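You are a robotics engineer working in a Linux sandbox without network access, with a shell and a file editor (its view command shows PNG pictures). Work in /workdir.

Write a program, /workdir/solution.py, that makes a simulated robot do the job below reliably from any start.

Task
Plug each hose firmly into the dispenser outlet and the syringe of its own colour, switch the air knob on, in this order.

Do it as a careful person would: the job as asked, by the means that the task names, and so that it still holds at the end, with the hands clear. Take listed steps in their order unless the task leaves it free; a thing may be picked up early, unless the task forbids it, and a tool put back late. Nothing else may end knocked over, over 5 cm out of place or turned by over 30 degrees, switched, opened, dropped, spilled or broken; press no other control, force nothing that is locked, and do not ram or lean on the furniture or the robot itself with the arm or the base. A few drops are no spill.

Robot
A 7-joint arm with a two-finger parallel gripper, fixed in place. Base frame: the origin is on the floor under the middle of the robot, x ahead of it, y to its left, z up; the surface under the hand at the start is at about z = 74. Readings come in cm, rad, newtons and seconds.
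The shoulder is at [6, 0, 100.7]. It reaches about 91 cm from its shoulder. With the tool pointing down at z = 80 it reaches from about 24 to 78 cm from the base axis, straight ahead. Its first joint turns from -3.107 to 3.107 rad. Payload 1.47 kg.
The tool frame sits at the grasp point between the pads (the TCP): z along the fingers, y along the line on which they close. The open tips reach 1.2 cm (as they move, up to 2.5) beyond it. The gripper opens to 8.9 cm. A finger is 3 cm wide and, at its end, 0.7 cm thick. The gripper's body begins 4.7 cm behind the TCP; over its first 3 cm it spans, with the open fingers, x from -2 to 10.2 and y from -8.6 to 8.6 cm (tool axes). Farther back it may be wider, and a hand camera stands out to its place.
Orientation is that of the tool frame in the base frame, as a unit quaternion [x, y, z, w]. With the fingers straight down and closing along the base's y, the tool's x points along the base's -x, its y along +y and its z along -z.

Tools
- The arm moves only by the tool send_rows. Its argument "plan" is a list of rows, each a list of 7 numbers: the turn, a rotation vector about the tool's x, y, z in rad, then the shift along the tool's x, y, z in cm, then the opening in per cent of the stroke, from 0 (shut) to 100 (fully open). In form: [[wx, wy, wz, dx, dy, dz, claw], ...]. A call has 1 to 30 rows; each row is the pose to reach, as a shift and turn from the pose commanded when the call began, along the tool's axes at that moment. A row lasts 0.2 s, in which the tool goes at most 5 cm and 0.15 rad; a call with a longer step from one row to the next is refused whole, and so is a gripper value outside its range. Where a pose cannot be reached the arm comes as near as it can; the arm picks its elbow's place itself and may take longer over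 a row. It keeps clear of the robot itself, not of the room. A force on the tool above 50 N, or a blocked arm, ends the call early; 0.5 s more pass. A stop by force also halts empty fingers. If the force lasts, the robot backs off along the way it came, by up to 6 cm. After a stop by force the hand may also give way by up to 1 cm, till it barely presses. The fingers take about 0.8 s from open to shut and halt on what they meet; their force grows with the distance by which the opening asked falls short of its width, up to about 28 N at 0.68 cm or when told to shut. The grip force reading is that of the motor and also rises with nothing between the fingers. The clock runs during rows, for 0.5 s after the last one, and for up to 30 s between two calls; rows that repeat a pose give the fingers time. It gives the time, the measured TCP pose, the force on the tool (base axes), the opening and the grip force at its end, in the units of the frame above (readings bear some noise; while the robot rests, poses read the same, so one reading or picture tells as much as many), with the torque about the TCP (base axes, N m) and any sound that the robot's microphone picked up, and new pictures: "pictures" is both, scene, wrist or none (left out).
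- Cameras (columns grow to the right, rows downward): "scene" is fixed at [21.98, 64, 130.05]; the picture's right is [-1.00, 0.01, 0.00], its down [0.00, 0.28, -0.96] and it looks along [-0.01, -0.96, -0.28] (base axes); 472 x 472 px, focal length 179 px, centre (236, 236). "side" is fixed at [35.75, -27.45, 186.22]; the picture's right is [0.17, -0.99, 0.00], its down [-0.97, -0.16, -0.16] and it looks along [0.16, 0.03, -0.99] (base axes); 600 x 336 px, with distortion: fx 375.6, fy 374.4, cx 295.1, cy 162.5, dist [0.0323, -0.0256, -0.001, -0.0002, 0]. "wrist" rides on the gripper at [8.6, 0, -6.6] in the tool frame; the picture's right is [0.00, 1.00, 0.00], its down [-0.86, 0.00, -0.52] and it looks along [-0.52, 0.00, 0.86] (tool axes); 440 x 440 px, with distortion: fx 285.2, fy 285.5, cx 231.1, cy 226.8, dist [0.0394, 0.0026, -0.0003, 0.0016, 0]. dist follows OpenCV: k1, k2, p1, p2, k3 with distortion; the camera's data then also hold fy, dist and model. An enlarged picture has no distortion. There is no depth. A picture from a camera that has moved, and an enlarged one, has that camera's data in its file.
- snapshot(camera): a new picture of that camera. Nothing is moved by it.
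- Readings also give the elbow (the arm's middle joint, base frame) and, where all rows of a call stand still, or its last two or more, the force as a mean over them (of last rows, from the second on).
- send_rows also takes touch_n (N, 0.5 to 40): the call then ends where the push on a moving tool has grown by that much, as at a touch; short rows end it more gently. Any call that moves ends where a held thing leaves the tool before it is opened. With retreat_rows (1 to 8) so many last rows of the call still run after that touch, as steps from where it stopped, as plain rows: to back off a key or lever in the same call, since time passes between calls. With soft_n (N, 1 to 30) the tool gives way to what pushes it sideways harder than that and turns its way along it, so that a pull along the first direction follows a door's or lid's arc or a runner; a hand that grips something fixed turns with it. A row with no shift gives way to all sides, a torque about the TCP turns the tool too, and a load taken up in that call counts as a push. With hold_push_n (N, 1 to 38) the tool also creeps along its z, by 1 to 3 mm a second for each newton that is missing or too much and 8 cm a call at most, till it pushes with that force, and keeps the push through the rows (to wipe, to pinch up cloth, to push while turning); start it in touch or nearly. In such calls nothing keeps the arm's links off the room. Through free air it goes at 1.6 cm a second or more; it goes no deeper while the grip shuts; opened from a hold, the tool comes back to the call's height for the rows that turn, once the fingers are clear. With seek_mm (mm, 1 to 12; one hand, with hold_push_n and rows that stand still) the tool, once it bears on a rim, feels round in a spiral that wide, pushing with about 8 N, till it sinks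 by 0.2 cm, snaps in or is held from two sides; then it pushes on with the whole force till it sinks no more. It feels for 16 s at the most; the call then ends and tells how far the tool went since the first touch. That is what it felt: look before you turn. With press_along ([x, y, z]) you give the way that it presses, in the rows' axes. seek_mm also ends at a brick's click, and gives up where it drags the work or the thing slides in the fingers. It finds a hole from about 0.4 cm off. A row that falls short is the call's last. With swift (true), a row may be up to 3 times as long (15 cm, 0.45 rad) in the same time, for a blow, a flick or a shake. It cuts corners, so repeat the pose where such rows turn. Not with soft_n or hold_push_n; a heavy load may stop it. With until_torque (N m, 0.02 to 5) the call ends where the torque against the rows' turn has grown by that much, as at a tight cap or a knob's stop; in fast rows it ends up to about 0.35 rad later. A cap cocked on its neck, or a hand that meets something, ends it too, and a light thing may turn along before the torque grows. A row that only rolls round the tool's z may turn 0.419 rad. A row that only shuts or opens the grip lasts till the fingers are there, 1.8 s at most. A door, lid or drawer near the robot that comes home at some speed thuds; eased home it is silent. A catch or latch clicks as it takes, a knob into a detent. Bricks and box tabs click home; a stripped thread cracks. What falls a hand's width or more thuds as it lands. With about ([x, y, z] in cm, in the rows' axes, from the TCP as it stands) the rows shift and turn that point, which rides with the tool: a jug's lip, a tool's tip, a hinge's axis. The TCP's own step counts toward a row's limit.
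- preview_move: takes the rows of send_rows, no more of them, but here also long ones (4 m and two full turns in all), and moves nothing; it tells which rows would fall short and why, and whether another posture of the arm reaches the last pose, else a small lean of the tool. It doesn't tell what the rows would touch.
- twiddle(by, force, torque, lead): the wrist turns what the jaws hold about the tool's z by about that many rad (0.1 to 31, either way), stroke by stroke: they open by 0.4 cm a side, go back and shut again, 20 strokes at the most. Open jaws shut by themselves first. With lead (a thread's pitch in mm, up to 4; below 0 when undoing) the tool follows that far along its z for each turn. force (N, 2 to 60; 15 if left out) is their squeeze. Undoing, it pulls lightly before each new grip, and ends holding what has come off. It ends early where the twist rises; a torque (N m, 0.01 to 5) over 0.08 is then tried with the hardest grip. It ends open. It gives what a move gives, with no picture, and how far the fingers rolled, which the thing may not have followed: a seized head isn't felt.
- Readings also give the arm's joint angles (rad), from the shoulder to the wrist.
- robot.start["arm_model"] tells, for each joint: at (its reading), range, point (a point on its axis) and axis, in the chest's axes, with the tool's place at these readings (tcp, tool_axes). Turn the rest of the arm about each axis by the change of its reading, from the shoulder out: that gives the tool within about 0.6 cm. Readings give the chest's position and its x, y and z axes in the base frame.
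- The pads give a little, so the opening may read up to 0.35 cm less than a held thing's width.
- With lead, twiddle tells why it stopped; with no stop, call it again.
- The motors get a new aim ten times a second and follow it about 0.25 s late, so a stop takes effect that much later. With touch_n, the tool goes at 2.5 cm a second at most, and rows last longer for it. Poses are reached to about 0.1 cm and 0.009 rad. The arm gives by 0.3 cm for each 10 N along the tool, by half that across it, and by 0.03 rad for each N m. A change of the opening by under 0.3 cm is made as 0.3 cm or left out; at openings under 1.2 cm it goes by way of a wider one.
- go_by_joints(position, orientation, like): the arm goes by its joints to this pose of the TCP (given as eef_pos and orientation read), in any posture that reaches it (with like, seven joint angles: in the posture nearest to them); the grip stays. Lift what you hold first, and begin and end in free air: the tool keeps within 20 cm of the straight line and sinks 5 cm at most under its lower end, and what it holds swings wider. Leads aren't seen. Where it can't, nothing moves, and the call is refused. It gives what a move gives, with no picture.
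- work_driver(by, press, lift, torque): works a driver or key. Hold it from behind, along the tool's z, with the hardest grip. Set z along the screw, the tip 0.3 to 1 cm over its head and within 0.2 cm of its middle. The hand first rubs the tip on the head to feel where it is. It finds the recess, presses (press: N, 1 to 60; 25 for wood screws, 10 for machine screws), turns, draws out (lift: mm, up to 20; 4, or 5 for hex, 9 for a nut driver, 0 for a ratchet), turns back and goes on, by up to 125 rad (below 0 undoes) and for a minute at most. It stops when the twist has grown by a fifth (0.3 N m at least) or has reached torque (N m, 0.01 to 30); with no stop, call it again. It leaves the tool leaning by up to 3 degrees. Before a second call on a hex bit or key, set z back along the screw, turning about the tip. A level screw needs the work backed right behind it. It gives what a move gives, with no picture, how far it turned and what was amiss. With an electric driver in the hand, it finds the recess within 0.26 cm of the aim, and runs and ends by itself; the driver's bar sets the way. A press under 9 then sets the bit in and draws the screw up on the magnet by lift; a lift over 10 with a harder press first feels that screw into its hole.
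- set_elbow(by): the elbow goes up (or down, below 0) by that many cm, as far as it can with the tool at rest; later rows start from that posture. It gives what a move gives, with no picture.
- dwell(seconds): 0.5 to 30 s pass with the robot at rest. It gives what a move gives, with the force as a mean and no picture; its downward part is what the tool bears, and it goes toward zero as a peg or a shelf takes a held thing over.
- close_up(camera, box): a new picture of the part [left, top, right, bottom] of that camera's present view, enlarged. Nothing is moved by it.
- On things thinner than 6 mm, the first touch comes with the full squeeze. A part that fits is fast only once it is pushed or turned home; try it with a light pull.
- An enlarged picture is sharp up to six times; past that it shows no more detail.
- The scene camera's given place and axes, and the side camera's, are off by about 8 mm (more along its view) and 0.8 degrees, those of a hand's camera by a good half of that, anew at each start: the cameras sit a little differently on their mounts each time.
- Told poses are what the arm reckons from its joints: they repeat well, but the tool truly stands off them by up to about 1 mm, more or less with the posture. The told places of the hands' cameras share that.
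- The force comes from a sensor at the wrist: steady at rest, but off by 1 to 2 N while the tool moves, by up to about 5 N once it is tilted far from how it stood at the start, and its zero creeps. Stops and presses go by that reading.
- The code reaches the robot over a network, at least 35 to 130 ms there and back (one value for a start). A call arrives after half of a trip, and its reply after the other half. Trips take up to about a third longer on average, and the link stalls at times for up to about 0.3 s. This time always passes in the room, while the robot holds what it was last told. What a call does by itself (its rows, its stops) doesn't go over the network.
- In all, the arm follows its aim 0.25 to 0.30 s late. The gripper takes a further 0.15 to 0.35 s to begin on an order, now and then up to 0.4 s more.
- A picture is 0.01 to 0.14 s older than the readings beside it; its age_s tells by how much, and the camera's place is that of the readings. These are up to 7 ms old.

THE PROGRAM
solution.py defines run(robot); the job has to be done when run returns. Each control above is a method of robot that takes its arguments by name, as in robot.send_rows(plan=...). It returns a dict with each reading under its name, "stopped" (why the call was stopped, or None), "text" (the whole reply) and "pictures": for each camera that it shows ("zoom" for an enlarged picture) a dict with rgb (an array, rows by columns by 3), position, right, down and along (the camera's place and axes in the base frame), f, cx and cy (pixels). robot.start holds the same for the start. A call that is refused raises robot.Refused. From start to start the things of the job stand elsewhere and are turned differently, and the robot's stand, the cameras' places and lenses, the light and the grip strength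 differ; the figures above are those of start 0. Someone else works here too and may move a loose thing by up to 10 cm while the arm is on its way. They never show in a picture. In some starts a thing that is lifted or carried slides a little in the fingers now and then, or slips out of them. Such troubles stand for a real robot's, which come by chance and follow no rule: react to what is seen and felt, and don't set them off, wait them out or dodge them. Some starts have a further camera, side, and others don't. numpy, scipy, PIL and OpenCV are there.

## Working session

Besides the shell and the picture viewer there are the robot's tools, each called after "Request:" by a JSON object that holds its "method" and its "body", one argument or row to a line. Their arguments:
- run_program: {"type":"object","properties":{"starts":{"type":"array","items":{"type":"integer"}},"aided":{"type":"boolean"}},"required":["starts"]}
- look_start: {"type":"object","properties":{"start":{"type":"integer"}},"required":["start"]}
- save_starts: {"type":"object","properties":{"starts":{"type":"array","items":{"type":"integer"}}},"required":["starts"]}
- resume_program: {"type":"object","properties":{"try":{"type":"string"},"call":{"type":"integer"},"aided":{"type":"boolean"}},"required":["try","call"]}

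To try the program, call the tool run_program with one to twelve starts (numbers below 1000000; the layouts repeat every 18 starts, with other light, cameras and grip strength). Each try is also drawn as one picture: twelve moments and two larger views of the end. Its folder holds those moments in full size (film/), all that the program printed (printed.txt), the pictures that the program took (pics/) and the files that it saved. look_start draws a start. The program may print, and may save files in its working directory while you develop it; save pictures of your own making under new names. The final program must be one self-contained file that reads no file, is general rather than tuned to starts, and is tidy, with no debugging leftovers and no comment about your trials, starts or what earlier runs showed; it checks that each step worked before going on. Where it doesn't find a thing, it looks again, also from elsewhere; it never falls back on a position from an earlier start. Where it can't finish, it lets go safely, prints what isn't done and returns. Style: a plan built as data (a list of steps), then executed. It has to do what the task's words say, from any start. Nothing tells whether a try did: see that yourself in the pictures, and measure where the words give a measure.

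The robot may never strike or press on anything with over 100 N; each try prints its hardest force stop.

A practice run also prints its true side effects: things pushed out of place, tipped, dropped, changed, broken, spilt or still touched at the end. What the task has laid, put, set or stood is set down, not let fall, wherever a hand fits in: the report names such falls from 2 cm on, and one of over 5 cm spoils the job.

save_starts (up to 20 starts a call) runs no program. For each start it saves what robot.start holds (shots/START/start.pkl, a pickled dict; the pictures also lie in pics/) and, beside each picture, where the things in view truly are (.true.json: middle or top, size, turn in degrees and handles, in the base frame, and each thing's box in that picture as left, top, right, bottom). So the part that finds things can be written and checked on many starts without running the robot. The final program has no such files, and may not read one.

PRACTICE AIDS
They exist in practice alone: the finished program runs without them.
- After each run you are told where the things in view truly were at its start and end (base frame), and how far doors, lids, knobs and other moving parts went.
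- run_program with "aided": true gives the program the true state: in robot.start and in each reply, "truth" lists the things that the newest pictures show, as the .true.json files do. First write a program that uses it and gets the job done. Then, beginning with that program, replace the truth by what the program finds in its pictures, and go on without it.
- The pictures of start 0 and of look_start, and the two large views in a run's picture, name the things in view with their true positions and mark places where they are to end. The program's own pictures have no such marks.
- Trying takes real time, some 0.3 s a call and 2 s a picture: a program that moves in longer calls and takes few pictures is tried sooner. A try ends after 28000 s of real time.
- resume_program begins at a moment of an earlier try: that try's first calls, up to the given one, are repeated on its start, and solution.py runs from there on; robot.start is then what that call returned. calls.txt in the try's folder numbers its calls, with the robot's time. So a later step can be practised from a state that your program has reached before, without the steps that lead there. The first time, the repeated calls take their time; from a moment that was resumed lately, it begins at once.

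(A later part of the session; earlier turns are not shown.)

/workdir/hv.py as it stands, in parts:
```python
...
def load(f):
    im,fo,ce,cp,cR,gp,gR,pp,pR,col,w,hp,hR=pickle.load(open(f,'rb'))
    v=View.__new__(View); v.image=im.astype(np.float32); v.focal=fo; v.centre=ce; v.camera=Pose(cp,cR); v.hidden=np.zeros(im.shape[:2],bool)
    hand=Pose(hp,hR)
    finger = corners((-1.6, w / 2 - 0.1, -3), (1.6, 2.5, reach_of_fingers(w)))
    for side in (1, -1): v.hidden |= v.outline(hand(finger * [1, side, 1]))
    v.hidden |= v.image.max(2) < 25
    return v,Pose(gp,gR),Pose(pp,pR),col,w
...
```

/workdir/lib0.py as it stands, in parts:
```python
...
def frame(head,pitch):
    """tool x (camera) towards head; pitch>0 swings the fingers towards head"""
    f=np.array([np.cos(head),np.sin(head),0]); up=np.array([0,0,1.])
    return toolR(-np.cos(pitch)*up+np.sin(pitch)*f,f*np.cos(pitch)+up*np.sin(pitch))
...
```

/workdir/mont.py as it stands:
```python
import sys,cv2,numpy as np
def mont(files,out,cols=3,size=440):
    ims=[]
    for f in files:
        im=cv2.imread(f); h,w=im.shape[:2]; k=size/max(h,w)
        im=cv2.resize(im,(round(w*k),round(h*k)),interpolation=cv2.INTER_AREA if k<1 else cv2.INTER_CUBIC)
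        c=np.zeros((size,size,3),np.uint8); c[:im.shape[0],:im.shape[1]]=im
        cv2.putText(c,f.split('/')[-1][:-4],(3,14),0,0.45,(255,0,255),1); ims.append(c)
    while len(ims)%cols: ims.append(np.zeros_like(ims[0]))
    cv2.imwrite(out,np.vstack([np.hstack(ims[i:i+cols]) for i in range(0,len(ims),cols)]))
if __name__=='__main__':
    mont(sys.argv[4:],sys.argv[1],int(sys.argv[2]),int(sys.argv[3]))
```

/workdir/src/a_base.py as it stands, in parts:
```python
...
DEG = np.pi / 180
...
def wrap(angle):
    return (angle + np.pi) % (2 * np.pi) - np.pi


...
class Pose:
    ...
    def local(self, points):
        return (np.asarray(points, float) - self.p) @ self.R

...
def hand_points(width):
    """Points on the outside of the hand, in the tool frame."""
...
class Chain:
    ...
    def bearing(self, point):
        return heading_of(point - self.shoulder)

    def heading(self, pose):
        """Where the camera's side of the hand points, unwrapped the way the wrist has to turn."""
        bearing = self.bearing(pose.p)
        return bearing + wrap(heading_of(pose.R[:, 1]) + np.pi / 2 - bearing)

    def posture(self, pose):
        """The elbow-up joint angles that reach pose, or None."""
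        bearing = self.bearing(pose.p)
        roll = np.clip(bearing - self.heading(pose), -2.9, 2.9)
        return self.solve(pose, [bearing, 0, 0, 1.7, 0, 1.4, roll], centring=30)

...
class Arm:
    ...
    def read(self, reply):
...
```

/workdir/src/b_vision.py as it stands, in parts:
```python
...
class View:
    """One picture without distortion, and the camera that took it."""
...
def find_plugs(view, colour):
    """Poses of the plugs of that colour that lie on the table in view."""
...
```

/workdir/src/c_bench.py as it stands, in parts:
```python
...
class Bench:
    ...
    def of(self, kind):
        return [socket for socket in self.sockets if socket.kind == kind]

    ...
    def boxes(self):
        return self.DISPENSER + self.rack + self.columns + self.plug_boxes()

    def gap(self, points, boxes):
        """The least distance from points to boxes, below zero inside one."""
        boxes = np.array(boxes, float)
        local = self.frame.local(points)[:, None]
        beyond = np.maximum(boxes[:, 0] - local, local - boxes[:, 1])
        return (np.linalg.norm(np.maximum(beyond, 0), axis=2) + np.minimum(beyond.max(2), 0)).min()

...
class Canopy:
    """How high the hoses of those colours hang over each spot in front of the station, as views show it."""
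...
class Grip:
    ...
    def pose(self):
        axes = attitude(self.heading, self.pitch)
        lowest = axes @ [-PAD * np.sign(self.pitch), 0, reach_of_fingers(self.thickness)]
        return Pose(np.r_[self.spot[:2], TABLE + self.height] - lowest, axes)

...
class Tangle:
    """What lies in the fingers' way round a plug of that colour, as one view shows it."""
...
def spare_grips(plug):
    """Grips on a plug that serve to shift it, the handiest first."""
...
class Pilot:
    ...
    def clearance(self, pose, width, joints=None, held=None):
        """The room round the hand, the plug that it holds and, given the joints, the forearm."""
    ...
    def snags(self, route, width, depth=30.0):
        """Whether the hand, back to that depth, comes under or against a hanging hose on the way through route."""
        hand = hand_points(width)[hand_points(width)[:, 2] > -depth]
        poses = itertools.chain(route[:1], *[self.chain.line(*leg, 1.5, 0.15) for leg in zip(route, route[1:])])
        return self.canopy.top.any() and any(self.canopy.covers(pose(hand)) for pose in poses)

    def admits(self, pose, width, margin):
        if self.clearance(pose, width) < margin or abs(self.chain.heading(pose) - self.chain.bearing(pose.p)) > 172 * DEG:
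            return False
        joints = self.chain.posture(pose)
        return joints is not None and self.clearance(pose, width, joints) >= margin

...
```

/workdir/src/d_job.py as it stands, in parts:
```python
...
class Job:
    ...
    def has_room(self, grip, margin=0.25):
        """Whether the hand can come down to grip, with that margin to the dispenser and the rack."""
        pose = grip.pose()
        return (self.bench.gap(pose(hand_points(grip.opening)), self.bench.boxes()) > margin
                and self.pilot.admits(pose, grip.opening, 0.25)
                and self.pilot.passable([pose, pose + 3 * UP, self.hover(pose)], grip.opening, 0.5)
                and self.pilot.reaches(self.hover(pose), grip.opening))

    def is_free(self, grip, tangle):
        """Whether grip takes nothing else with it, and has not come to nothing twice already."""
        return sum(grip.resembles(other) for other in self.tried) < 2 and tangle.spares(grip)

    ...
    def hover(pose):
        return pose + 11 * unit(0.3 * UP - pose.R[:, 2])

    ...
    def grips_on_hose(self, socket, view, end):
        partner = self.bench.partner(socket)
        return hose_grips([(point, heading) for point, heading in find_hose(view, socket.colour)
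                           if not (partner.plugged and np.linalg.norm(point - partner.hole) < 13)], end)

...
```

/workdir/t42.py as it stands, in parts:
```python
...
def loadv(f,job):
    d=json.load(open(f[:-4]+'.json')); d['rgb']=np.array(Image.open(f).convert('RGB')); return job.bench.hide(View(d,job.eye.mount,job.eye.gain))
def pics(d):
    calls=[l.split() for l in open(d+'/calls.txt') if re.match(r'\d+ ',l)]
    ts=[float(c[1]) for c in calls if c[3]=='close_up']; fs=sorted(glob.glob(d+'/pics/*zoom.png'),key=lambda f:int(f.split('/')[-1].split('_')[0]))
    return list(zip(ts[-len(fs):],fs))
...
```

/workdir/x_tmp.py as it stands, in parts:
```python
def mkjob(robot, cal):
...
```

```bash
cd /workdir && cat pat.py && cat offp.py && cat t42.py | head -40 && cat mkx.py && cat e1.py && cat build.py
```

```text
import sys,glob,json,subprocess,re
# pat.py run cols size t1 t2 ... : pictures taken nearest to these times
d=sys.argv[1]; calls=[l.split() for l in open(d+'/calls.txt') if re.match(r'\d+ ',l)]
ts=[float(c[1]) for c in calls if c[3]=='close_up']; fs=sorted(glob.glob(d+'/pics/*zoom.png'),key=lambda f:int(f.split('/')[-1].split('_')[0]))
ts=ts[-len(fs):]
sel=[fs[min(range(len(ts)),key=lambda i:abs(ts[i]-float(t)))] for t in sys.argv[4:]]
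print(sel); subprocess.run(['python','mont.py','m.png',sys.argv[2],sys.argv[3],*sel])
import pickle, types
exec(open('src/a_base.py').read()); exec(open('src/b_vision.py').read()); exec(open('src/c_bench.py').read()); exec(open('src/d_job.py').read())
def note(*a): pass
class FakeRobot:
    class Refused(Exception): pass
    def __init__(s,n): s.start=pickle.load(open(f'shots/{n}/start.pkl','rb'))
def mkjob(n,cal):
    job=Job(FakeRobot(n))
    mount,gain,knob,socks=pickle.load(open(cal,'rb'))
    job.bench=Bench(knob,{c:h for k,c,h in socks if k=='syringe'},job.arm.chain.shoulder)
    job.bench.sockets+=[Socket(k,c,h) for k,c,h in socks if k=='outlet']
    job.bench.settle(); job.pilot=Pilot(job.arm,job.bench); job.eye.mount=mount; job.eye.gain=gain
    return job
import json,sys,glob,re
from PIL import Image
exec(open('offp.py').read())
np.set_printoptions(precision=1,suppress=True,linewidth=200)
def loadv(f,job):
    d=json.load(open(f[:-4]+'.json')); d['rgb']=np.array(Image.open(f).convert('RGB')); return job.bench.hide(View(d,job.eye.mount,job.eye.gain))
def pics(d):
    calls=[l.split() for l in open(d+'/calls.txt') if re.match(r'\d+ ',l)]
    ts=[float(c[1]) for c in calls if c[3]=='close_up']; fs=sorted(glob.glob(d+'/pics/*zoom.png'),key=lambda f:int(f.split('/')[-1].split('_')[0]))
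    return list(zip(ts[-len(fs):],fs))
if __name__=='__main__':
  for d in sorted(glob.glob('runs/03[034]_*')):
    n=int(d.split('start')[1])%18; job=mkjob(n,d+'/cal.pkl'); P=pics(d); t=None; k=0
    for l in open(d+'/log.txt'):
        m=re.match(r'([\d.]+) free',l)
        if m: t=float(m[1]); k=0
        m=re.match(r'\s+crossings (\w+) (\w+) \[(.*?)\] \[.*?\] (.*)',l)
        if m:
            k+=1; i=min(range(len(P)),key=lambda i:abs(P[i][0]-t-0.05))
            while json.load(open(P[i][1][:-4]+'.json'))['f']>300: i-=1
            while json.load(open(P[i+1][1][:-4]+'.json'))['f']<300: i+=1
            v=loadv(P[i+k][1],job); p=job.bench.frame(np.array(m[3].split(),float))
            new=[np.array([np.linalg.norm(c-p) for c in find_crossings(v,*pair)]) for pair in ((m[2],m[1]),(m[1],m[2]))]
            print(d[5:],t,P[i+k][1].split('/')[-1],m[1],m[2],m[4],'->',*new)
import sys,base64,subprocess
# usage: mkx.py cal.pkl exp.py
cal=base64.b64encode(open(sys.argv[1],'rb').read()).decode()
open('x_tmp.py','w').write(open('x_resume.py').read()+f'CAL = {cal!r}\n'+open(sys.argv[2]).read())
subprocess.run(['python','build.py','x_tmp.py'],check=True)
def run(robot):
    job = mkjob(robot, CAL); arm = job.arm; b = job.bench; arm.opening = 100 * 3.2 / STROKE
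    for s in b.of('outlet'): s.state = 'home'
    style = STYLES['outlet']; first = True
    for variant in 'ABC':
      for socket in b.of('outlet')[:2]:
        way = b.way_in(socket); axes = b.attitude(style.heading, style.shoulder_pitch)
        corner = axes @ [PAD, 0, reach_of_fingers(0.8)]
        past = unit(axes[:, 2] - (axes[:, 2] @ way) * way)
        beside = Pose(socket.hole - (BODY - 1.05) * way + 0.1 * past - corner, axes)
        upright = Pose(beside.p, b.attitude(style.heading, style.pitch))
        if not first:
            job.pilot.go(job.hover(upright)); arm.move(upright + 1.0 * way + UP); j0 = arm.joints
            arm.move(beside, pace=0.8, turn=0.06); arm.move(beside - 1.8 * way, pace=0.8); arm.move(beside - 1.0 * way, pace=0.8)
        first = False
        j1 = arm.joints; pose = arm.pose; upright = Pose(pose.p, upright.R)
        if variant == 'A': arm.slide(upright + 4 * UP, upright + 10 * UP, pace=1.5)
        if variant == 'B': arm.slide(upright + 1.0 * UP, upright + 10 * UP, pace=1.5, turn=0.06)
        if variant == 'C': arm.slide(pose + 4 * UP, pose + 9 * UP, upright + 14 * UP + 6 * way, pace=1.5)
        print(variant, socket, j1, '->', arm.joints, arm.reply['text'].count('out of reach'), arm.stopped)
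        job.pilot.leave(); print('    left', b.frame.local(arm.pose.p), arm.joints)
import sys,re
s=''.join(open(f'src/{n}.py').read() for n in ('a_base','b_vision','c_bench','d_job'))
if len(sys.argv)>1 and sys.argv[1]=='final':
    s=''.join(l for l in s.splitlines(True) if not l.rstrip().endswith('# DEV'))
elif len(sys.argv)>1: s+=open(sys.argv[1]).read()
compile(s,'solution.py','exec'); open('solution.py','w').write(s)
```

```bash
cd /workdir && python - <<'E'
exec(open('t42.py').read().split("if __name__")[0])
d='runs/042_start85'
for t,f in pics(d):
    if 260<t<510: print(t,f.split('/')[-1],round(json.load(open(f[:-4]+'.json'))['f']))
E
python pat.py runs/042_start85 2 600 76 271 413.9 487
```

```text
271.2 213_zoom.png 293
271.8 214_zoom.png 1015
272.1 215_zoom.png 1018
272.4 216_zoom.png 1020
272.6 217_zoom.png 1746
300.2 233_zoom.png 293
300.8 234_zoom.png 1014
301.1 235_zoom.png 1016
301.3 236_zoom.png 1019
329.6 252_zoom.png 293
330.1 253_zoom.png 1014
330.4 254_zoom.png 1020
358.2 269_zoom.png 293
358.7 270_zoom.png 1014
386.1 286_zoom.png 293
386.6 287_zoom.png 1746
414.0 302_zoom.png 293
414.4 303_zoom.png 1746
420.8 306_zoom.png 839
428.9 312_zoom.png 1031
437.8 315_zoom.png 1031
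471.2 338_zoom.png 293
475.1 340_zoom.png 293
477.9 343_zoom.png 293
481.8 346_zoom.png 293
483.4 348_zoom.png 293
485.2 350_zoom.png 293
487.1 352_zoom.png 293
495.1 356_zoom.png 293
498.9 358_zoom.png 293
501.8 360_zoom.png 293
505.9 364_zoom.png 293
506.1 365_zoom.png 1746
['runs/042_start85/pics/062_zoom.png', 'runs/042_start85/pics/213_zoom.png', 'runs/042_start85/pics/302_zoom.png', 'runs/042_start85/pics/352_zoom.png']
```

View /workdir/m.png

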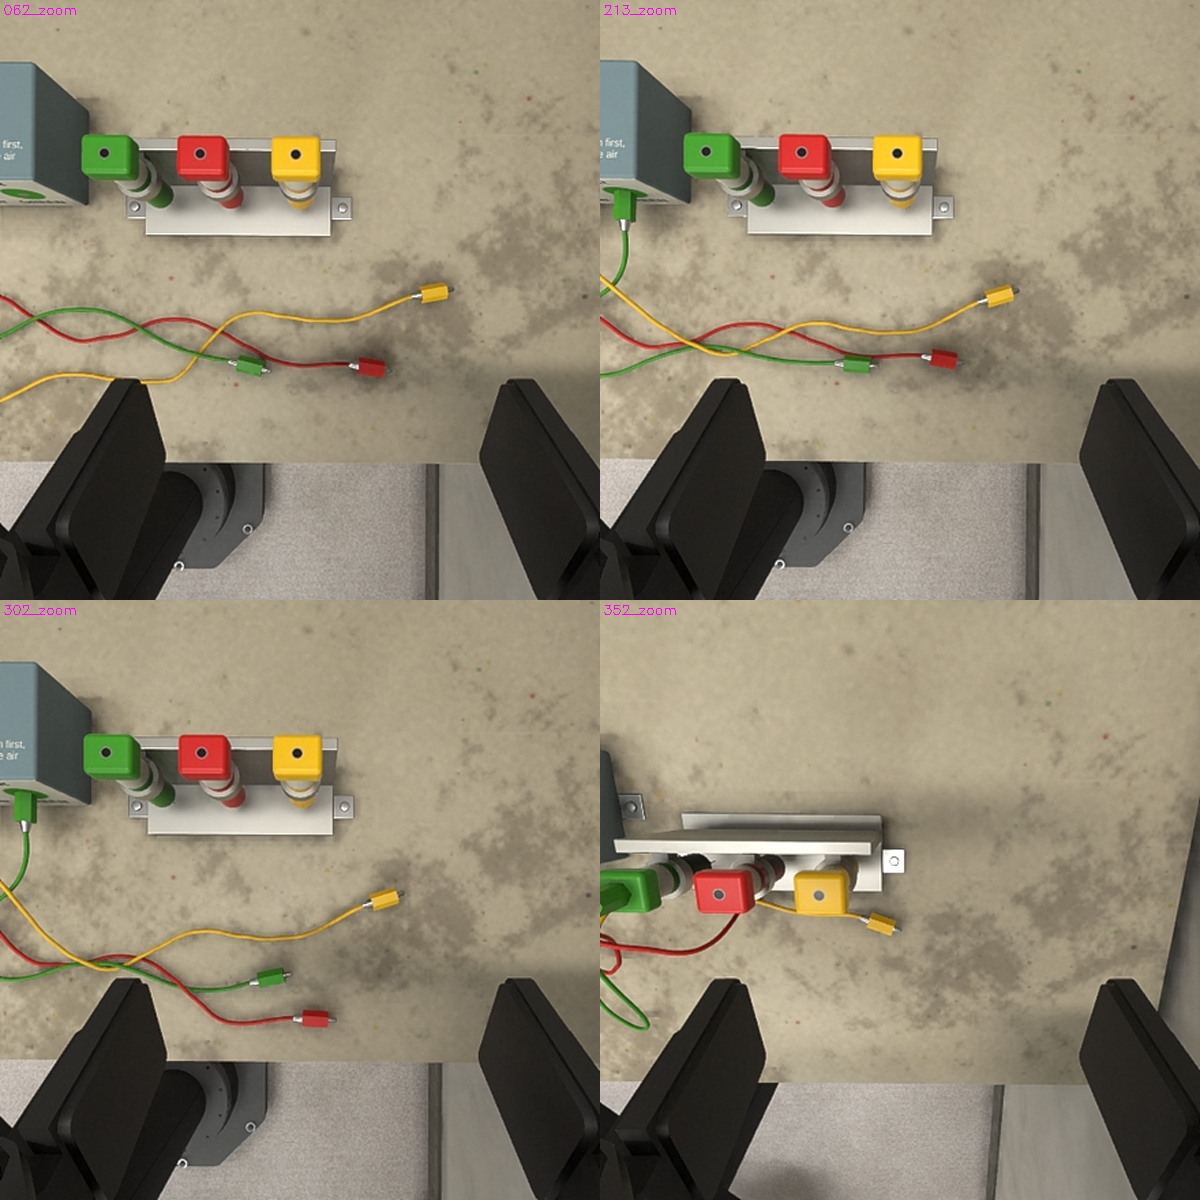

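```bash
cd /workdir && python mont.py m.png 3 440 runs/042_start85/pics/{338,340,343,346,348,350,356,358,360}_zoom.png; ls runs/042_start85/film; ls -d runs/*start{13,31,49,67,85} 2>/dev/null
```

```text
00_0s.png
01_23s.png
02_49s.png
03_84s.png
04_111s.png
05_140s.png
06_173s.png
07_222s.png
08_278s.png
09_386s.png
10_478s.png
11_585s.png
runs/022_start31
runs/023_start49
runs/029_start49
runs/034_start67
runs/042_start85
```

View /workdir/m.png

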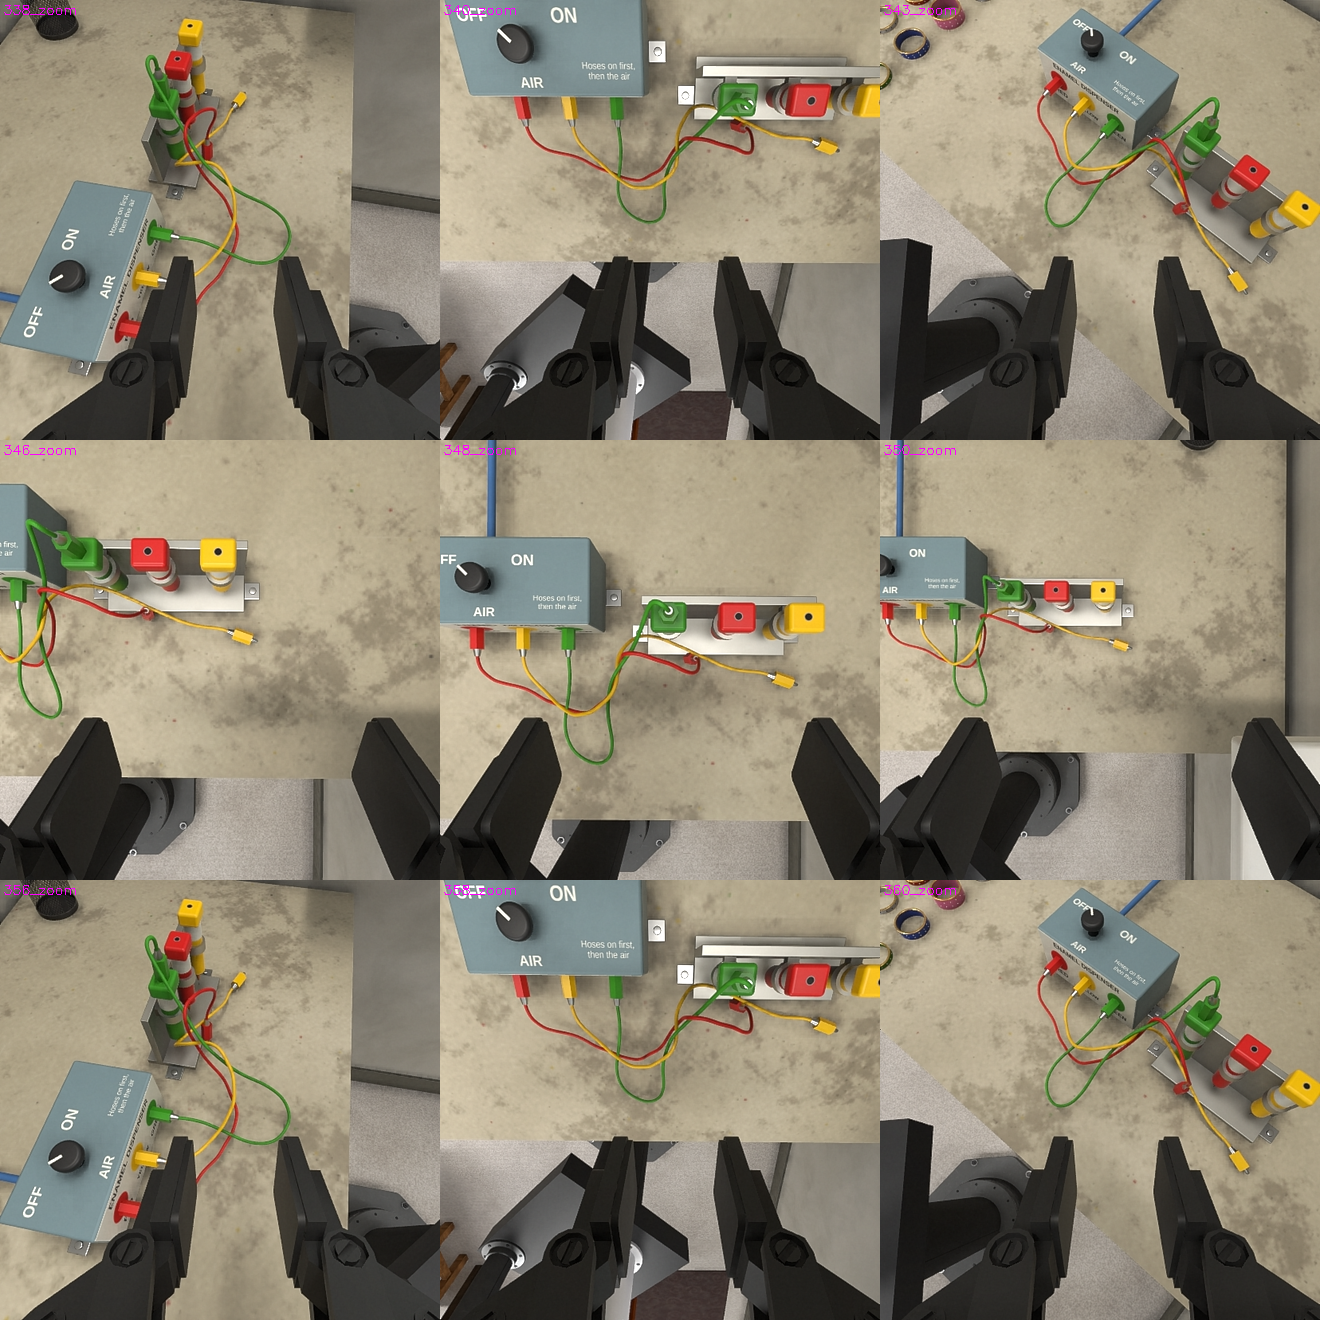

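```bash
cd /workdir && cat > t60.py <<'E'
exec(open('t42.py').read().split("if __name__")[0])
import collections
d='runs/042_start85'; job=mkjob(13,d+'/cal.pkl'); b=job.bench; pilot=job.pilot
for s in b.sockets:
    if s.kind=='outlet' or s.colour=='green': s.state='home'
def raw(f):
    dd=json.load(open(f[:-4]+'.json')); dd['rgb']=np.array(Image.open(f).convert('RGB')); return View(dd,job.eye.mount,job.eye.gain)
views=[raw(f'{d}/pics/{n}_zoom.png') for n in (356,358,360)]
pilot.canopy=Canopy(b,views,['green'])
v=loadv(f'{d}/pics/364_zoom.png',job); plug=find_plugs(v,'yellow')[0]
s=[s for s in b.of('syringe') if s.colour=='yellow'][0]
print(b.frame.local(plug.p), b.frame.local(job.arm.chain.shoulder))
t=Tangle(v,'yellow',plug)
for g in spare_grips(plug)+job.grips_on_hose(s,v,plug.p):
    p=g.pose()
    r=[job.is_free(g,t), not pilot.snags([job.hover(p),p],g.opening), b.gap(p(hand_points(g.opening)),b.boxes())>0.25]
    if all(r):
        r+=[pilot.admits(p,g.opening,0.25), job.has_room(g)]
        print(b.frame.local(g.spot), round(wrap(g.heading-b.heading)/DEG), round(g.pitch/DEG), g.thickness, r, round(pilot.clearance(p,g.opening),2), pilot.chain.posture(p), round((pilot.chain.heading(p)-pilot.chain.bearing(p.p))/DEG))
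E
python t60.py
```

```text
[-11.4 -36.7  74.7] [-60.4  -2.7 100.7]
[-11.4 -36.7  74.7] -109 -15 1.732 [True, True, np.True_, np.True_, False] 0.37 [0.1 0.7 0.  1.6 0.3 0.9 1.1] -75
[-11.6 -37.4  74.7] -109 -15 1.732 [True, True, np.True_, np.True_, False] 0.46 [0.1 0.7 0.  1.6 0.3 0.9 1. ] -74
[-11.4 -36.7  74.7] 71 25 1.732 [True, True, np.True_, False, False] -0.93 [-0.   0.8  0.1  1.5  0.4  1.1 -2.2] 106
[-11.8 -37.9  74.7] -109 0 1.732 [True, True, np.True_, np.True_, False] 0.43 [ 0.2  0.7 -0.   1.7  0.   0.8  1.3] -73
[-11.4 -36.7  74.7] 71 40 1.732 [True, True, np.True_, False, False] -2.01 [-0.1  1.   0.2  1.2  0.5  1.3 -2.3] 106
[-11.8 -37.9  74.7] -109 -15 1.732 [True, True, np.True_, np.False_, np.False_] 0.29 [0.1 0.7 0.  1.6 0.3 1.  1. ] -74
[-11.4 -36.7  74.7] 71 52 1.732 [True, True, np.True_, False, False] -0.98 [-0.2  1.1  0.2  1.   0.6  1.6 -2.3] 107
[-11.4 -36.7  74.7] 71 56 1.732 [True, True, np.True_, False, False] -0.71 [-0.2  1.2  0.2  0.9  0.6  1.6 -2.3] 107
[-11.6 -37.4  74.7] 71 25 1.732 [True, True, np.True_, False, False] -1.15 [-0.   0.8  0.1  1.5  0.3  1.1 -2.2] 106
[-11.6 -37.4  74.7] 71 40 1.732 [True, True, np.True_, False, False] -2.19 [-0.1  1.   0.2  1.2  0.5  1.3 -2.3] 107
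[-11.1 -36.1  74.7] 71 40 1.732 [True, True, np.True_, False, False] -1.78 [-0.1  1.   0.2  1.3  0.5  1.3 -2.3] 106
[-11.6 -37.4  74.7] 71 52 1.732 [True, True, np.True_, False, False] -0.98 [-0.2  1.2  0.2  1.   0.6  1.6 -2.3] 108
[-11.1 -36.1  74.7] 71 52 1.732 [True, True, np.True_, False, False] -0.98 [-0.2  1.1  0.2  1.   0.6  1.5 -2.3] 106
[-11.6 -37.4  74.7] 71 56 1.732 [True, True, np.True_, False, False] -1.38 [-0.2  1.2  0.2  0.9  0.6  1.7 -2.3] 108
[-11.1 -36.1  74.7] 71 56 1.732 [True, True, np.True_, False, False] -0.05 [-0.2  1.2  0.2  0.9  0.6  1.6 -2.3] 106
[-11.8 -37.9  74.7] 71 25 1.732 [True, True, np.True_, False, False] -1.33 [-0.1  0.8  0.1  1.4  0.3  1.1 -2.2] 107
[-11.8 -37.9  74.7] 71 40 1.732 [True, True, np.True_, False, False] -2.19 [-0.2  1.   0.2  1.2  0.5  1.4 -2.3] 107
[-11.4 -36.7  74.7] 86 25 1.732 [True, True, np.True_, np.False_, np.False_] 0.36 [-0.   0.9  0.1  1.3  0.3  1.2 -2.4] 121
[-11.8 -37.9  74.7] 71 52 1.732 [True, True, np.True_, False, False] -0.98 [-0.2  1.2  0.2  0.9  0.6  1.6 -2.3] 108
[-11.8 -37.9  74.7] 71 56 1.732 [True, True, np.True_, False, False] -1.9 [-0.2  1.3  0.2  0.8  0.6  1.7 -2.3] 108
[-11.4 -36.7  74.7] 86 40 1.732 [True, True, np.True_, np.False_, np.False_] 0.84 [-0.1  1.1  0.1  0.9  0.4  1.6 -2.4] 121
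[-11.4 -36.7  74.7] 56 40 1.732 [True, True, np.True_, False, False] -3.99 [-0.2  0.8  0.2  1.5  0.6  1.1 -2.2] 91
[-11.8 -37.9  74.7] -124 -15 1.732 [True, True, np.True_, False, False] -0.56 [0.1 0.7 0.  1.6 0.3 0.9 1.3] -89
[-11.4 -36.7  74.7] 86 52 1.732 [True, True, np.True_, False, False] 0.08 None 122
[-11.4 -36.7  74.7] 56 52 1.732 [True, True, np.True_, False, False] -0.98 [-0.3  0.9  0.2  1.4  0.7  1.3 -2.3] 92
[-11.4 -36.7  74.7] 86 56 1.732 [True, True, np.True_, False, False] -1.06 None 122
[-11.4 -36.7  74.7] 56 56 1.732 [True, True, np.True_, np.False_, np.False_] 0.56 [-0.3  1.   0.2  1.3  0.8  1.3 -2.3] 92
[-11.6 -37.4  74.7] 86 25 1.732 [True, True, np.True_, np.False_, np.False_] 1.0 [-0.   0.9  0.1  1.3  0.3  1.2 -2.4] 121
[-11.6 -37.4  74.7] 86 40 1.732 [True, True, np.True_, np.False_, np.False_] 1.06 [-0.1  1.2  0.1  0.9  0.4  1.6 -2.4] 122
[-11.6 -37.4  74.7] 56 40 1.732 [True, True, np.True_, False, False] -3.99 [-0.2  0.8  0.2  1.5  0.6  1.1 -2.2] 92
[-11.1 -36.1  74.7] 86 40 1.732 [True, True, np.True_, np.False_, np.False_] 0.61 [-0.1  1.1  0.1  1.   0.4  1.6 -2.4] 121
[-11.6 -37.4  74.7] 86 52 1.732 [True, True, np.True_, False, False] -0.58 None 122
[-11.6 -37.4  74.7] 56 52 1.732 [True, True, np.True_, False, False] -0.98 [-0.3  1.   0.2  1.4  0.7  1.3 -2.3] 93
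[-11.1 -36.1  74.7] 86 52 1.732 [True, True, np.True_, False, False] 0.61 None 121
[-11.1 -36.1  74.7] 56 52 1.732 [True, True, np.True_, False, False] -0.98 [-0.2  0.9  0.2  1.4  0.7  1.2 -2.3] 91
[-11.6 -37.4  74.7] 86 56 1.732 [True, True, np.True_, False, False] -1.72 None 123
[-11.6 -37.4  74.7] 56 56 1.732 [True, True, np.True_, np.False_, np.False_] 0.56 [-0.3  1.   0.2  1.3  0.8  1.3 -2.3] 93
[-11.1 -36.1  74.7] 86 56 1.732 [True, True, np.True_, False, False] -0.4 None 121
[-11.1 -36.1  74.7] 56 56 1.732 [True, True, np.True_, np.False_, np.False_] 0.56 [-0.3  1.   0.2  1.4  0.8  1.3 -2.3] 91
[-11.8 -37.9  74.7] 86 25 1.732 [True, True, np.True_, np.False_, np.False_] 1.23 [-0.   0.9  0.1  1.3  0.3  1.3 -2.4] 122
[-11.4 -36.7  74.7] -109 -15 1.732 [True, True, np.True_, np.True_, False] 0.5 [0.1 0.7 0.  1.6 0.3 0.9 1.1] -75
[-11.8 -37.9  74.7] -109 0 1.732 [True, True, np.True_, np.True_, False] 0.43 [ 0.2  0.7 -0.   1.7  0.   0.8  1.3] -73
[-11.8 -37.9  74.7] 86 40 1.732 [True, True, np.True_, np.False_, np.False_] 1.37 [-0.1  1.2  0.1  0.8  0.4  1.6 -2.4] 122
[-11.8 -37.9  74.7] 56 40 1.732 [True, True, np.True_, False, False] -3.99 [-0.2  0.9  0.2  1.5  0.6  1.1 -2.2] 93
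[-11.8 -37.9  74.7] 86 52 1.732 [True, True, np.True_, False, False] -1.1 None 123
[-11.8 -37.9  74.7] 56 52 1.732 [True, True, np.True_, False, False] -0.98 [-0.3  1.   0.2  1.3  0.7  1.3 -2.3] 93
[-11.8 -37.9  74.7] 86 56 1.732 [True, True, np.True_, False, False] -2.24 None 123
[-11.8 -37.9  74.7] 56 56 1.732 [True, True, np.True_, np.False_, np.False_] 0.32 [-0.3  1.   0.2  1.3  0.7  1.3 -2.3] 93
[-11.6 -37.4  74.7] -109 -15 1.732 [True, True, np.True_, np.True_, False] 0.48 [0.1 0.7 0.  1.6 0.3 1.  1. ] -74
[-11.8 -37.9  74.7] -109 -15 1.732 [True, True, np.True_, np.False_, np.False_] 0.3 [0.1 0.7 0.  1.6 0.3 1.  1. ] -74
[-11.4 -36.7  74.7] 71 25 1.732 [True, True, np.True_, False, False] -0.93 [-0.   0.8  0.1  1.5  0.4  1.1 -2.2] 106
[-11.6 -37.4  74.7] 71 25 1.732 [True, True, np.True_, False, False] -1.15 [-0.   0.8  0.1  1.5  0.3  1.1 -2.2] 106
[-11.8 -37.9  74.7] 71 25 1.732 [True, True, np.True_, False, False] -1.33 [-0.1  0.8  0.1  1.4  0.3  1.1 -2.2] 107
```

```bash
cd /workdir && for d in runs/03[3-6]_* runs/042_*; do n=${d##*start}; c=$(grep -c 'crossings' $d/log.txt); [ $c -gt 0 ] && { echo "== $d layout $((n%18))"; grep 'crossings.*[0-9]\] \[ *[0-9.]* *[0-9. ]*\] \[' $d/log.txt | grep -v '\[\] \[\]' | cut -c1-120; }; done
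```

```text
== runs/033_start46 layout 10
   crossings red green [-15.27 -33.28  74.78] [-21.2   -8.49  74.45] [] [26.03]
== runs/033_start51 layout 15
   crossings red green [-13.27 -39.45  74.77] [-16.03 -34.46  74.45] [8.54] []
== runs/034_start47 layout 11
   crossings red green [-11.06 -37.27  74.75] [-19.19 -10.5   74.45] [28.79] []
== runs/034_start67 layout 13
   crossings yellow red [-14.28 -43.14  74.74] [-17.88 -24.22  74.45] [21.49] []
   crossings yellow red [-22.74 -40.34  74.75] [-18.01 -15.48  74.45] [25.82 29.97] []
== runs/034_start69 layout 15
   crossings red green [-13.26 -38.44  74.77] [-15.87 -33.69  74.45] [8.01] []
== runs/035_start37 layout 1
   crossings red green [ -7.84 -38.36  74.76] [-17.2   -8.45  74.45] [] [31.68]
   crossings yellow green [-18.61 -33.34  74.74] [-25.24 -11.22  74.45] [] [24.9]
== runs/035_start38 layout 2
   crossings red green [-11.49 -31.12  74.76] [-14.33 -29.15  74.45] [4.38] []
   crossings yellow red [-23.34 -36.16  74.77] [-24.67 -33.71  74.45] [] [4.88]
== runs/035_start39 layout 3
   crossings red green [-13.99 -39.84  74.75] [-15.64  -5.69  74.45] [] [34.5]
   crossings yellow green [-22.86 -42.88  74.75] [-23.45 -29.16  74.45] [15.11] []
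== runs/035_start40 layout 4
   crossings red green [-14.62 -40.33  74.76] [-15.27 -40.73  74.45] [] [3.6]
   crossings yellow red [-17.47 -32.89  74.75] [-15.59 -18.9   74.45] [14.02] []
   crossings yellow red [-21.03 -36.43  74.75] [-15.25 -18.44  74.45] [19.32] []
== runs/035_start41 layout 5
   crossings yellow red [-16.83 -44.02  74.77] [-19.99 -20.17  74.45] [30.92] []
== runs/035_start42 layout 6
   crossings red green [-12.7  -37.12  74.76] [-20.29  -8.5   74.45] [] [30.54]
   crossings yellow green [-18.89 -45.08  74.77] [-18.88 -41.14  74.45] [] [10.01]
   crossings red green [-12.7  -37.12  74.76] [-20.04  -9.51  74.45] [] [29.57]
   crossings yellow green [-19.1  -44.18  74.77] [-21.98 -28.82  74.45] [] [21.27]
== runs/035_start45 layout 9
   crossings red green [-15.87 -35.7   74.76] [-20.44  -9.43  74.45] [] [27.12]
   crossings yellow green [-24.53 -27.08  74.74] [-25.15 -13.32  74.45] [] [17.34]
== runs/035_start87 layout 15
   crossings red green [-13.26 -37.79  74.77] [-18.51 -19.38  74.45] [] [22.09]
   crossings red green [-18.07 -38.28  74.8 ] [-19.38 -18.63  74.45] [27.29] [22.97]
   crossings red green [-12.85 -38.49  74.76] [-15.86 -19.51  74.45] [27.14] [22.06]
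   crossings red green [-12.85 -38.5   74.77] [-15.86 -19.47  74.45] [27.18] [22.05]
   crossings red green [-14.88 -36.69  74.77] [-17.2  -16.5   74.45] [27.4] [22.84]
   crossings red green [-14.9  -36.69  74.78] [-17.26 -16.71  74.45] [27.42] [22.85]
   crossings red green [-16.5  -36.14  74.78] [-19.16 -15.51  74.45] [27.17] [23.48]
   crossings red green [-18.17 -38.72  74.8 ] [-20.57 -22.93  74.45] [] [19.]
== runs/036_start105 layout 15
   crossings red green [-12.94 -39.42  74.77] [-17.83 -19.72  74.45] [28.39] [22.58]
   crossings red green [-17.58 -38.43  74.78] [-20.27 -16.54  74.45] [28.32] [23.92]
   crossings red green [-13.88 -38.67  74.76] [-16.39 -17.94  74.45] [27.82] [22.72]
   crossings red green [-16.41 -38.69  74.77] [-16.56 -17.37  74.45] [27.29] [22.99]
   crossings red green [-17.04 -39.68  74.81] [-19.06 -17.94  74.45] [28.22] [23.86]
== runs/036_start43 layout 7
   crossings red green [-11.66 -30.29  74.75] [-19.19 -26.63  74.45] [9.6] []
   crossings yellow red [-25.01 -34.05  74.74] [-25.27 -30.77  74.45] [] [8.56]
== runs/036_start44 layout 8
   crossings red green [-15.68 -29.51  74.74] [-19.7   -8.49  74.45] [] [21.9]
   crossings yellow green [-20.78 -45.11  74.76] [-20.68  -8.62  74.45] [] [38.64]
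   crossings red green [-15.69 -29.54  74.74] [-20.47  -9.27  74.45] [] [21.26]
   crossings yellow green [-20.79 -45.12  74.76] [-20.47  -8.71  74.45] [] [38.34]
== runs/036_start48 layout 12
   crossings red green [-12.04 -38.1   74.75] [-16.73  -5.65  74.45] [] [33.42]
   crossings red green [-11.77 -38.29  74.76] [-16.41  -5.65  74.45] [] [33.72]
== runs/036_start50 layout 14
   crossings red green [-21.05 -39.72  74.78] [-15.43  -5.9   74.45] [] [35.55]
== runs/036_start52 layout 16
   crossings red green [-15.47 -29.44  74.75] [-20.99 -15.88  74.45] [] [15.45]
== runs/036_start53 layout 17
   crossings red green [-12.57 -34.89  74.76] [-12.16 -33.61  74.45] [] [5.92]
   crossings red green [-12.58 -34.87  74.75] [-13.19 -31.79  74.45] [] [8.09]
== runs/036_start55 layout 1
   crossings red green [ -9.97 -36.61  74.74] [-19.28  -8.95  74.45] [] [30.09]
   crossings yellow green [-17.8  -32.34  74.74] [-22.42  -9.64  74.45] [] [23.63]
== runs/036_start56 layout 2
   crossings red green [-11.96 -31.24  74.71] [-14.53 -28.84  74.45] [4.68] []
   crossings yellow red [-23.32 -36.21  74.71] [-24.8  -32.66  74.45] [] [6.19]
== runs/036_start57 layout 3
   crossings red green [-14.   -37.32  74.75] [-17.98  -5.26  74.45] [] [33.47]
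   crossings yellow green [-22.56 -42.89  74.76] [-23.18 -29.44  74.45] [15.05] []
   crossings red green [-14.02 -37.32  74.75] [-18.05  -5.39  74.45] [] [33.29]
== runs/036_start60 layout 6
   crossings red green [-12.92 -38.73  74.75] [-19.06  -8.22  74.45] [] [32.12]
   crossings yellow green [-18.38 -45.09  74.77] [-18.57 -41.    74.45] [] [10.11]
   crossings red green [-12.94 -38.71  74.76] [-19.19  -9.36  74.45] [] [31.09]
   crossings yellow green [-18.53 -44.21  74.77] [-21.06 -27.76  74.45] [] [21.68]
== runs/042_start123 layout 15
   crossings red green [-12.81 -39.38  74.77] [-17.27 -21.54  74.45] [] [21.44]
   crossings red green [-13.12 -38.68  74.76] [-18.6  -22.87  74.45] [] [19.3]
== runs/042_start141 layout 15
   crossings red green [-13.11 -39.01  74.77] [-17.47 -20.1   74.45] [] [22.18]
   crossings red green [-13.17 -38.71  74.77] [-18.29 -18.79  74.45] [27.27] [23.07]
== runs/042_start58 layout 4
   crossings red green [-14.24 -40.18  74.76] [-15.02 -40.24  74.45] [] [3.58]
   crossings yellow red [-16.98 -33.    74.74] [-15.63 -20.5   74.45] [13.54] []
== runs/042_start59 layout 5
   crossings yellow red [-16.73 -42.54  74.74] [-18.84 -25.26  74.45] [19.29 22.76] []
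== runs/042_start62 layout 8
   crossings red green [-16.4  -29.47  74.72] [-21.96  -9.03  74.45] [] [21.6]
   crossings yellow green [-21.44 -45.04  74.74] [-21.97  -8.47  74.45] [] [38.17]
   crossings red green [-16.37 -29.45  74.73] [-21.66  -9.28  74.45] [] [21.24]
   crossings yellow green [-21.42 -45.01  74.74] [-21.66  -9.28  74.45] [] [38.]
== runs/042_start63 layout 9
   crossings red green [-15.94 -35.86  74.76] [-20.59  -9.8   74.45] [] [26.96]
== runs/042_start64 layout 10
   crossings red green [-15.68 -33.06  74.77] [-21.8   -7.61  74.45] [] [26.78]
== runs/042_start65 layout 11
   crossings red green [-11.7  -37.18  74.77] [-20.08 -11.66  74.45] [27.72] []
   crossings red green [-21.08 -34.4   74.78] [-21.82 -20.46  74.45] [15.01] []
== runs/042_start66 layout 12
   crossings red green [-14.67 -39.45  74.74] [-15.81  -5.82  74.45] [] [34.41]
   crossings red green [-14.47 -39.35  74.74] [-15.89  -5.9   74.45] [] [34.29]
   crossings red green [-18.12 -40.7   74.77] [-14.77  -6.77  74.45] [] [35.2]
   crossings red green [-12.24 -40.79  74.75] [-13.88  -7.07  74.45] [] [34.23]
   crossings red green [-12.21 -40.78  74.76] [-14.24  -7.06  74.45] [] [34.29]
   crossings red green [-16.74 -41.08  74.79] [-14.37  -6.96  74.45] [] [35.25]
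   crossings red green [-16.2  -40.51  74.77] [-15.06  -6.88  74.45] [] [34.73]
   crossings red green [-16.41 -40.25  74.75] [-14.65  -5.69  74.45] [] [35.93]
== runs/042_start68 layout 14
   crossings red green [-20.16 -40.07  74.79] [-14.4   -6.13  74.45] [] [35.71]
== runs/042_start73 layout 1
   crossings yellow green [-19.07 -32.03  74.73] [-26.91 -11.01  74.45] [] [24.07]
== runs/042_start85 layout 13
   crossings red green [-19.69 -36.42  74.8 ] [-21.38 -15.8   74.45] [25.76] [25.99]
   crossings red green [-25.77 -35.21  74.76] [-25.65 -24.14  74.45] [13.77] []
   crossings red green [-22.45 -35.59  74.8 ] [-24.49 -32.07  74.45] [ 6.95 11.74] []
```

```bash
cd /workdir && python mont.py m.png 3 440 runs/042_start85/pics/{233,234,235,236,252,253,254,269,270}_zoom.png
```

```text
(no output)
```

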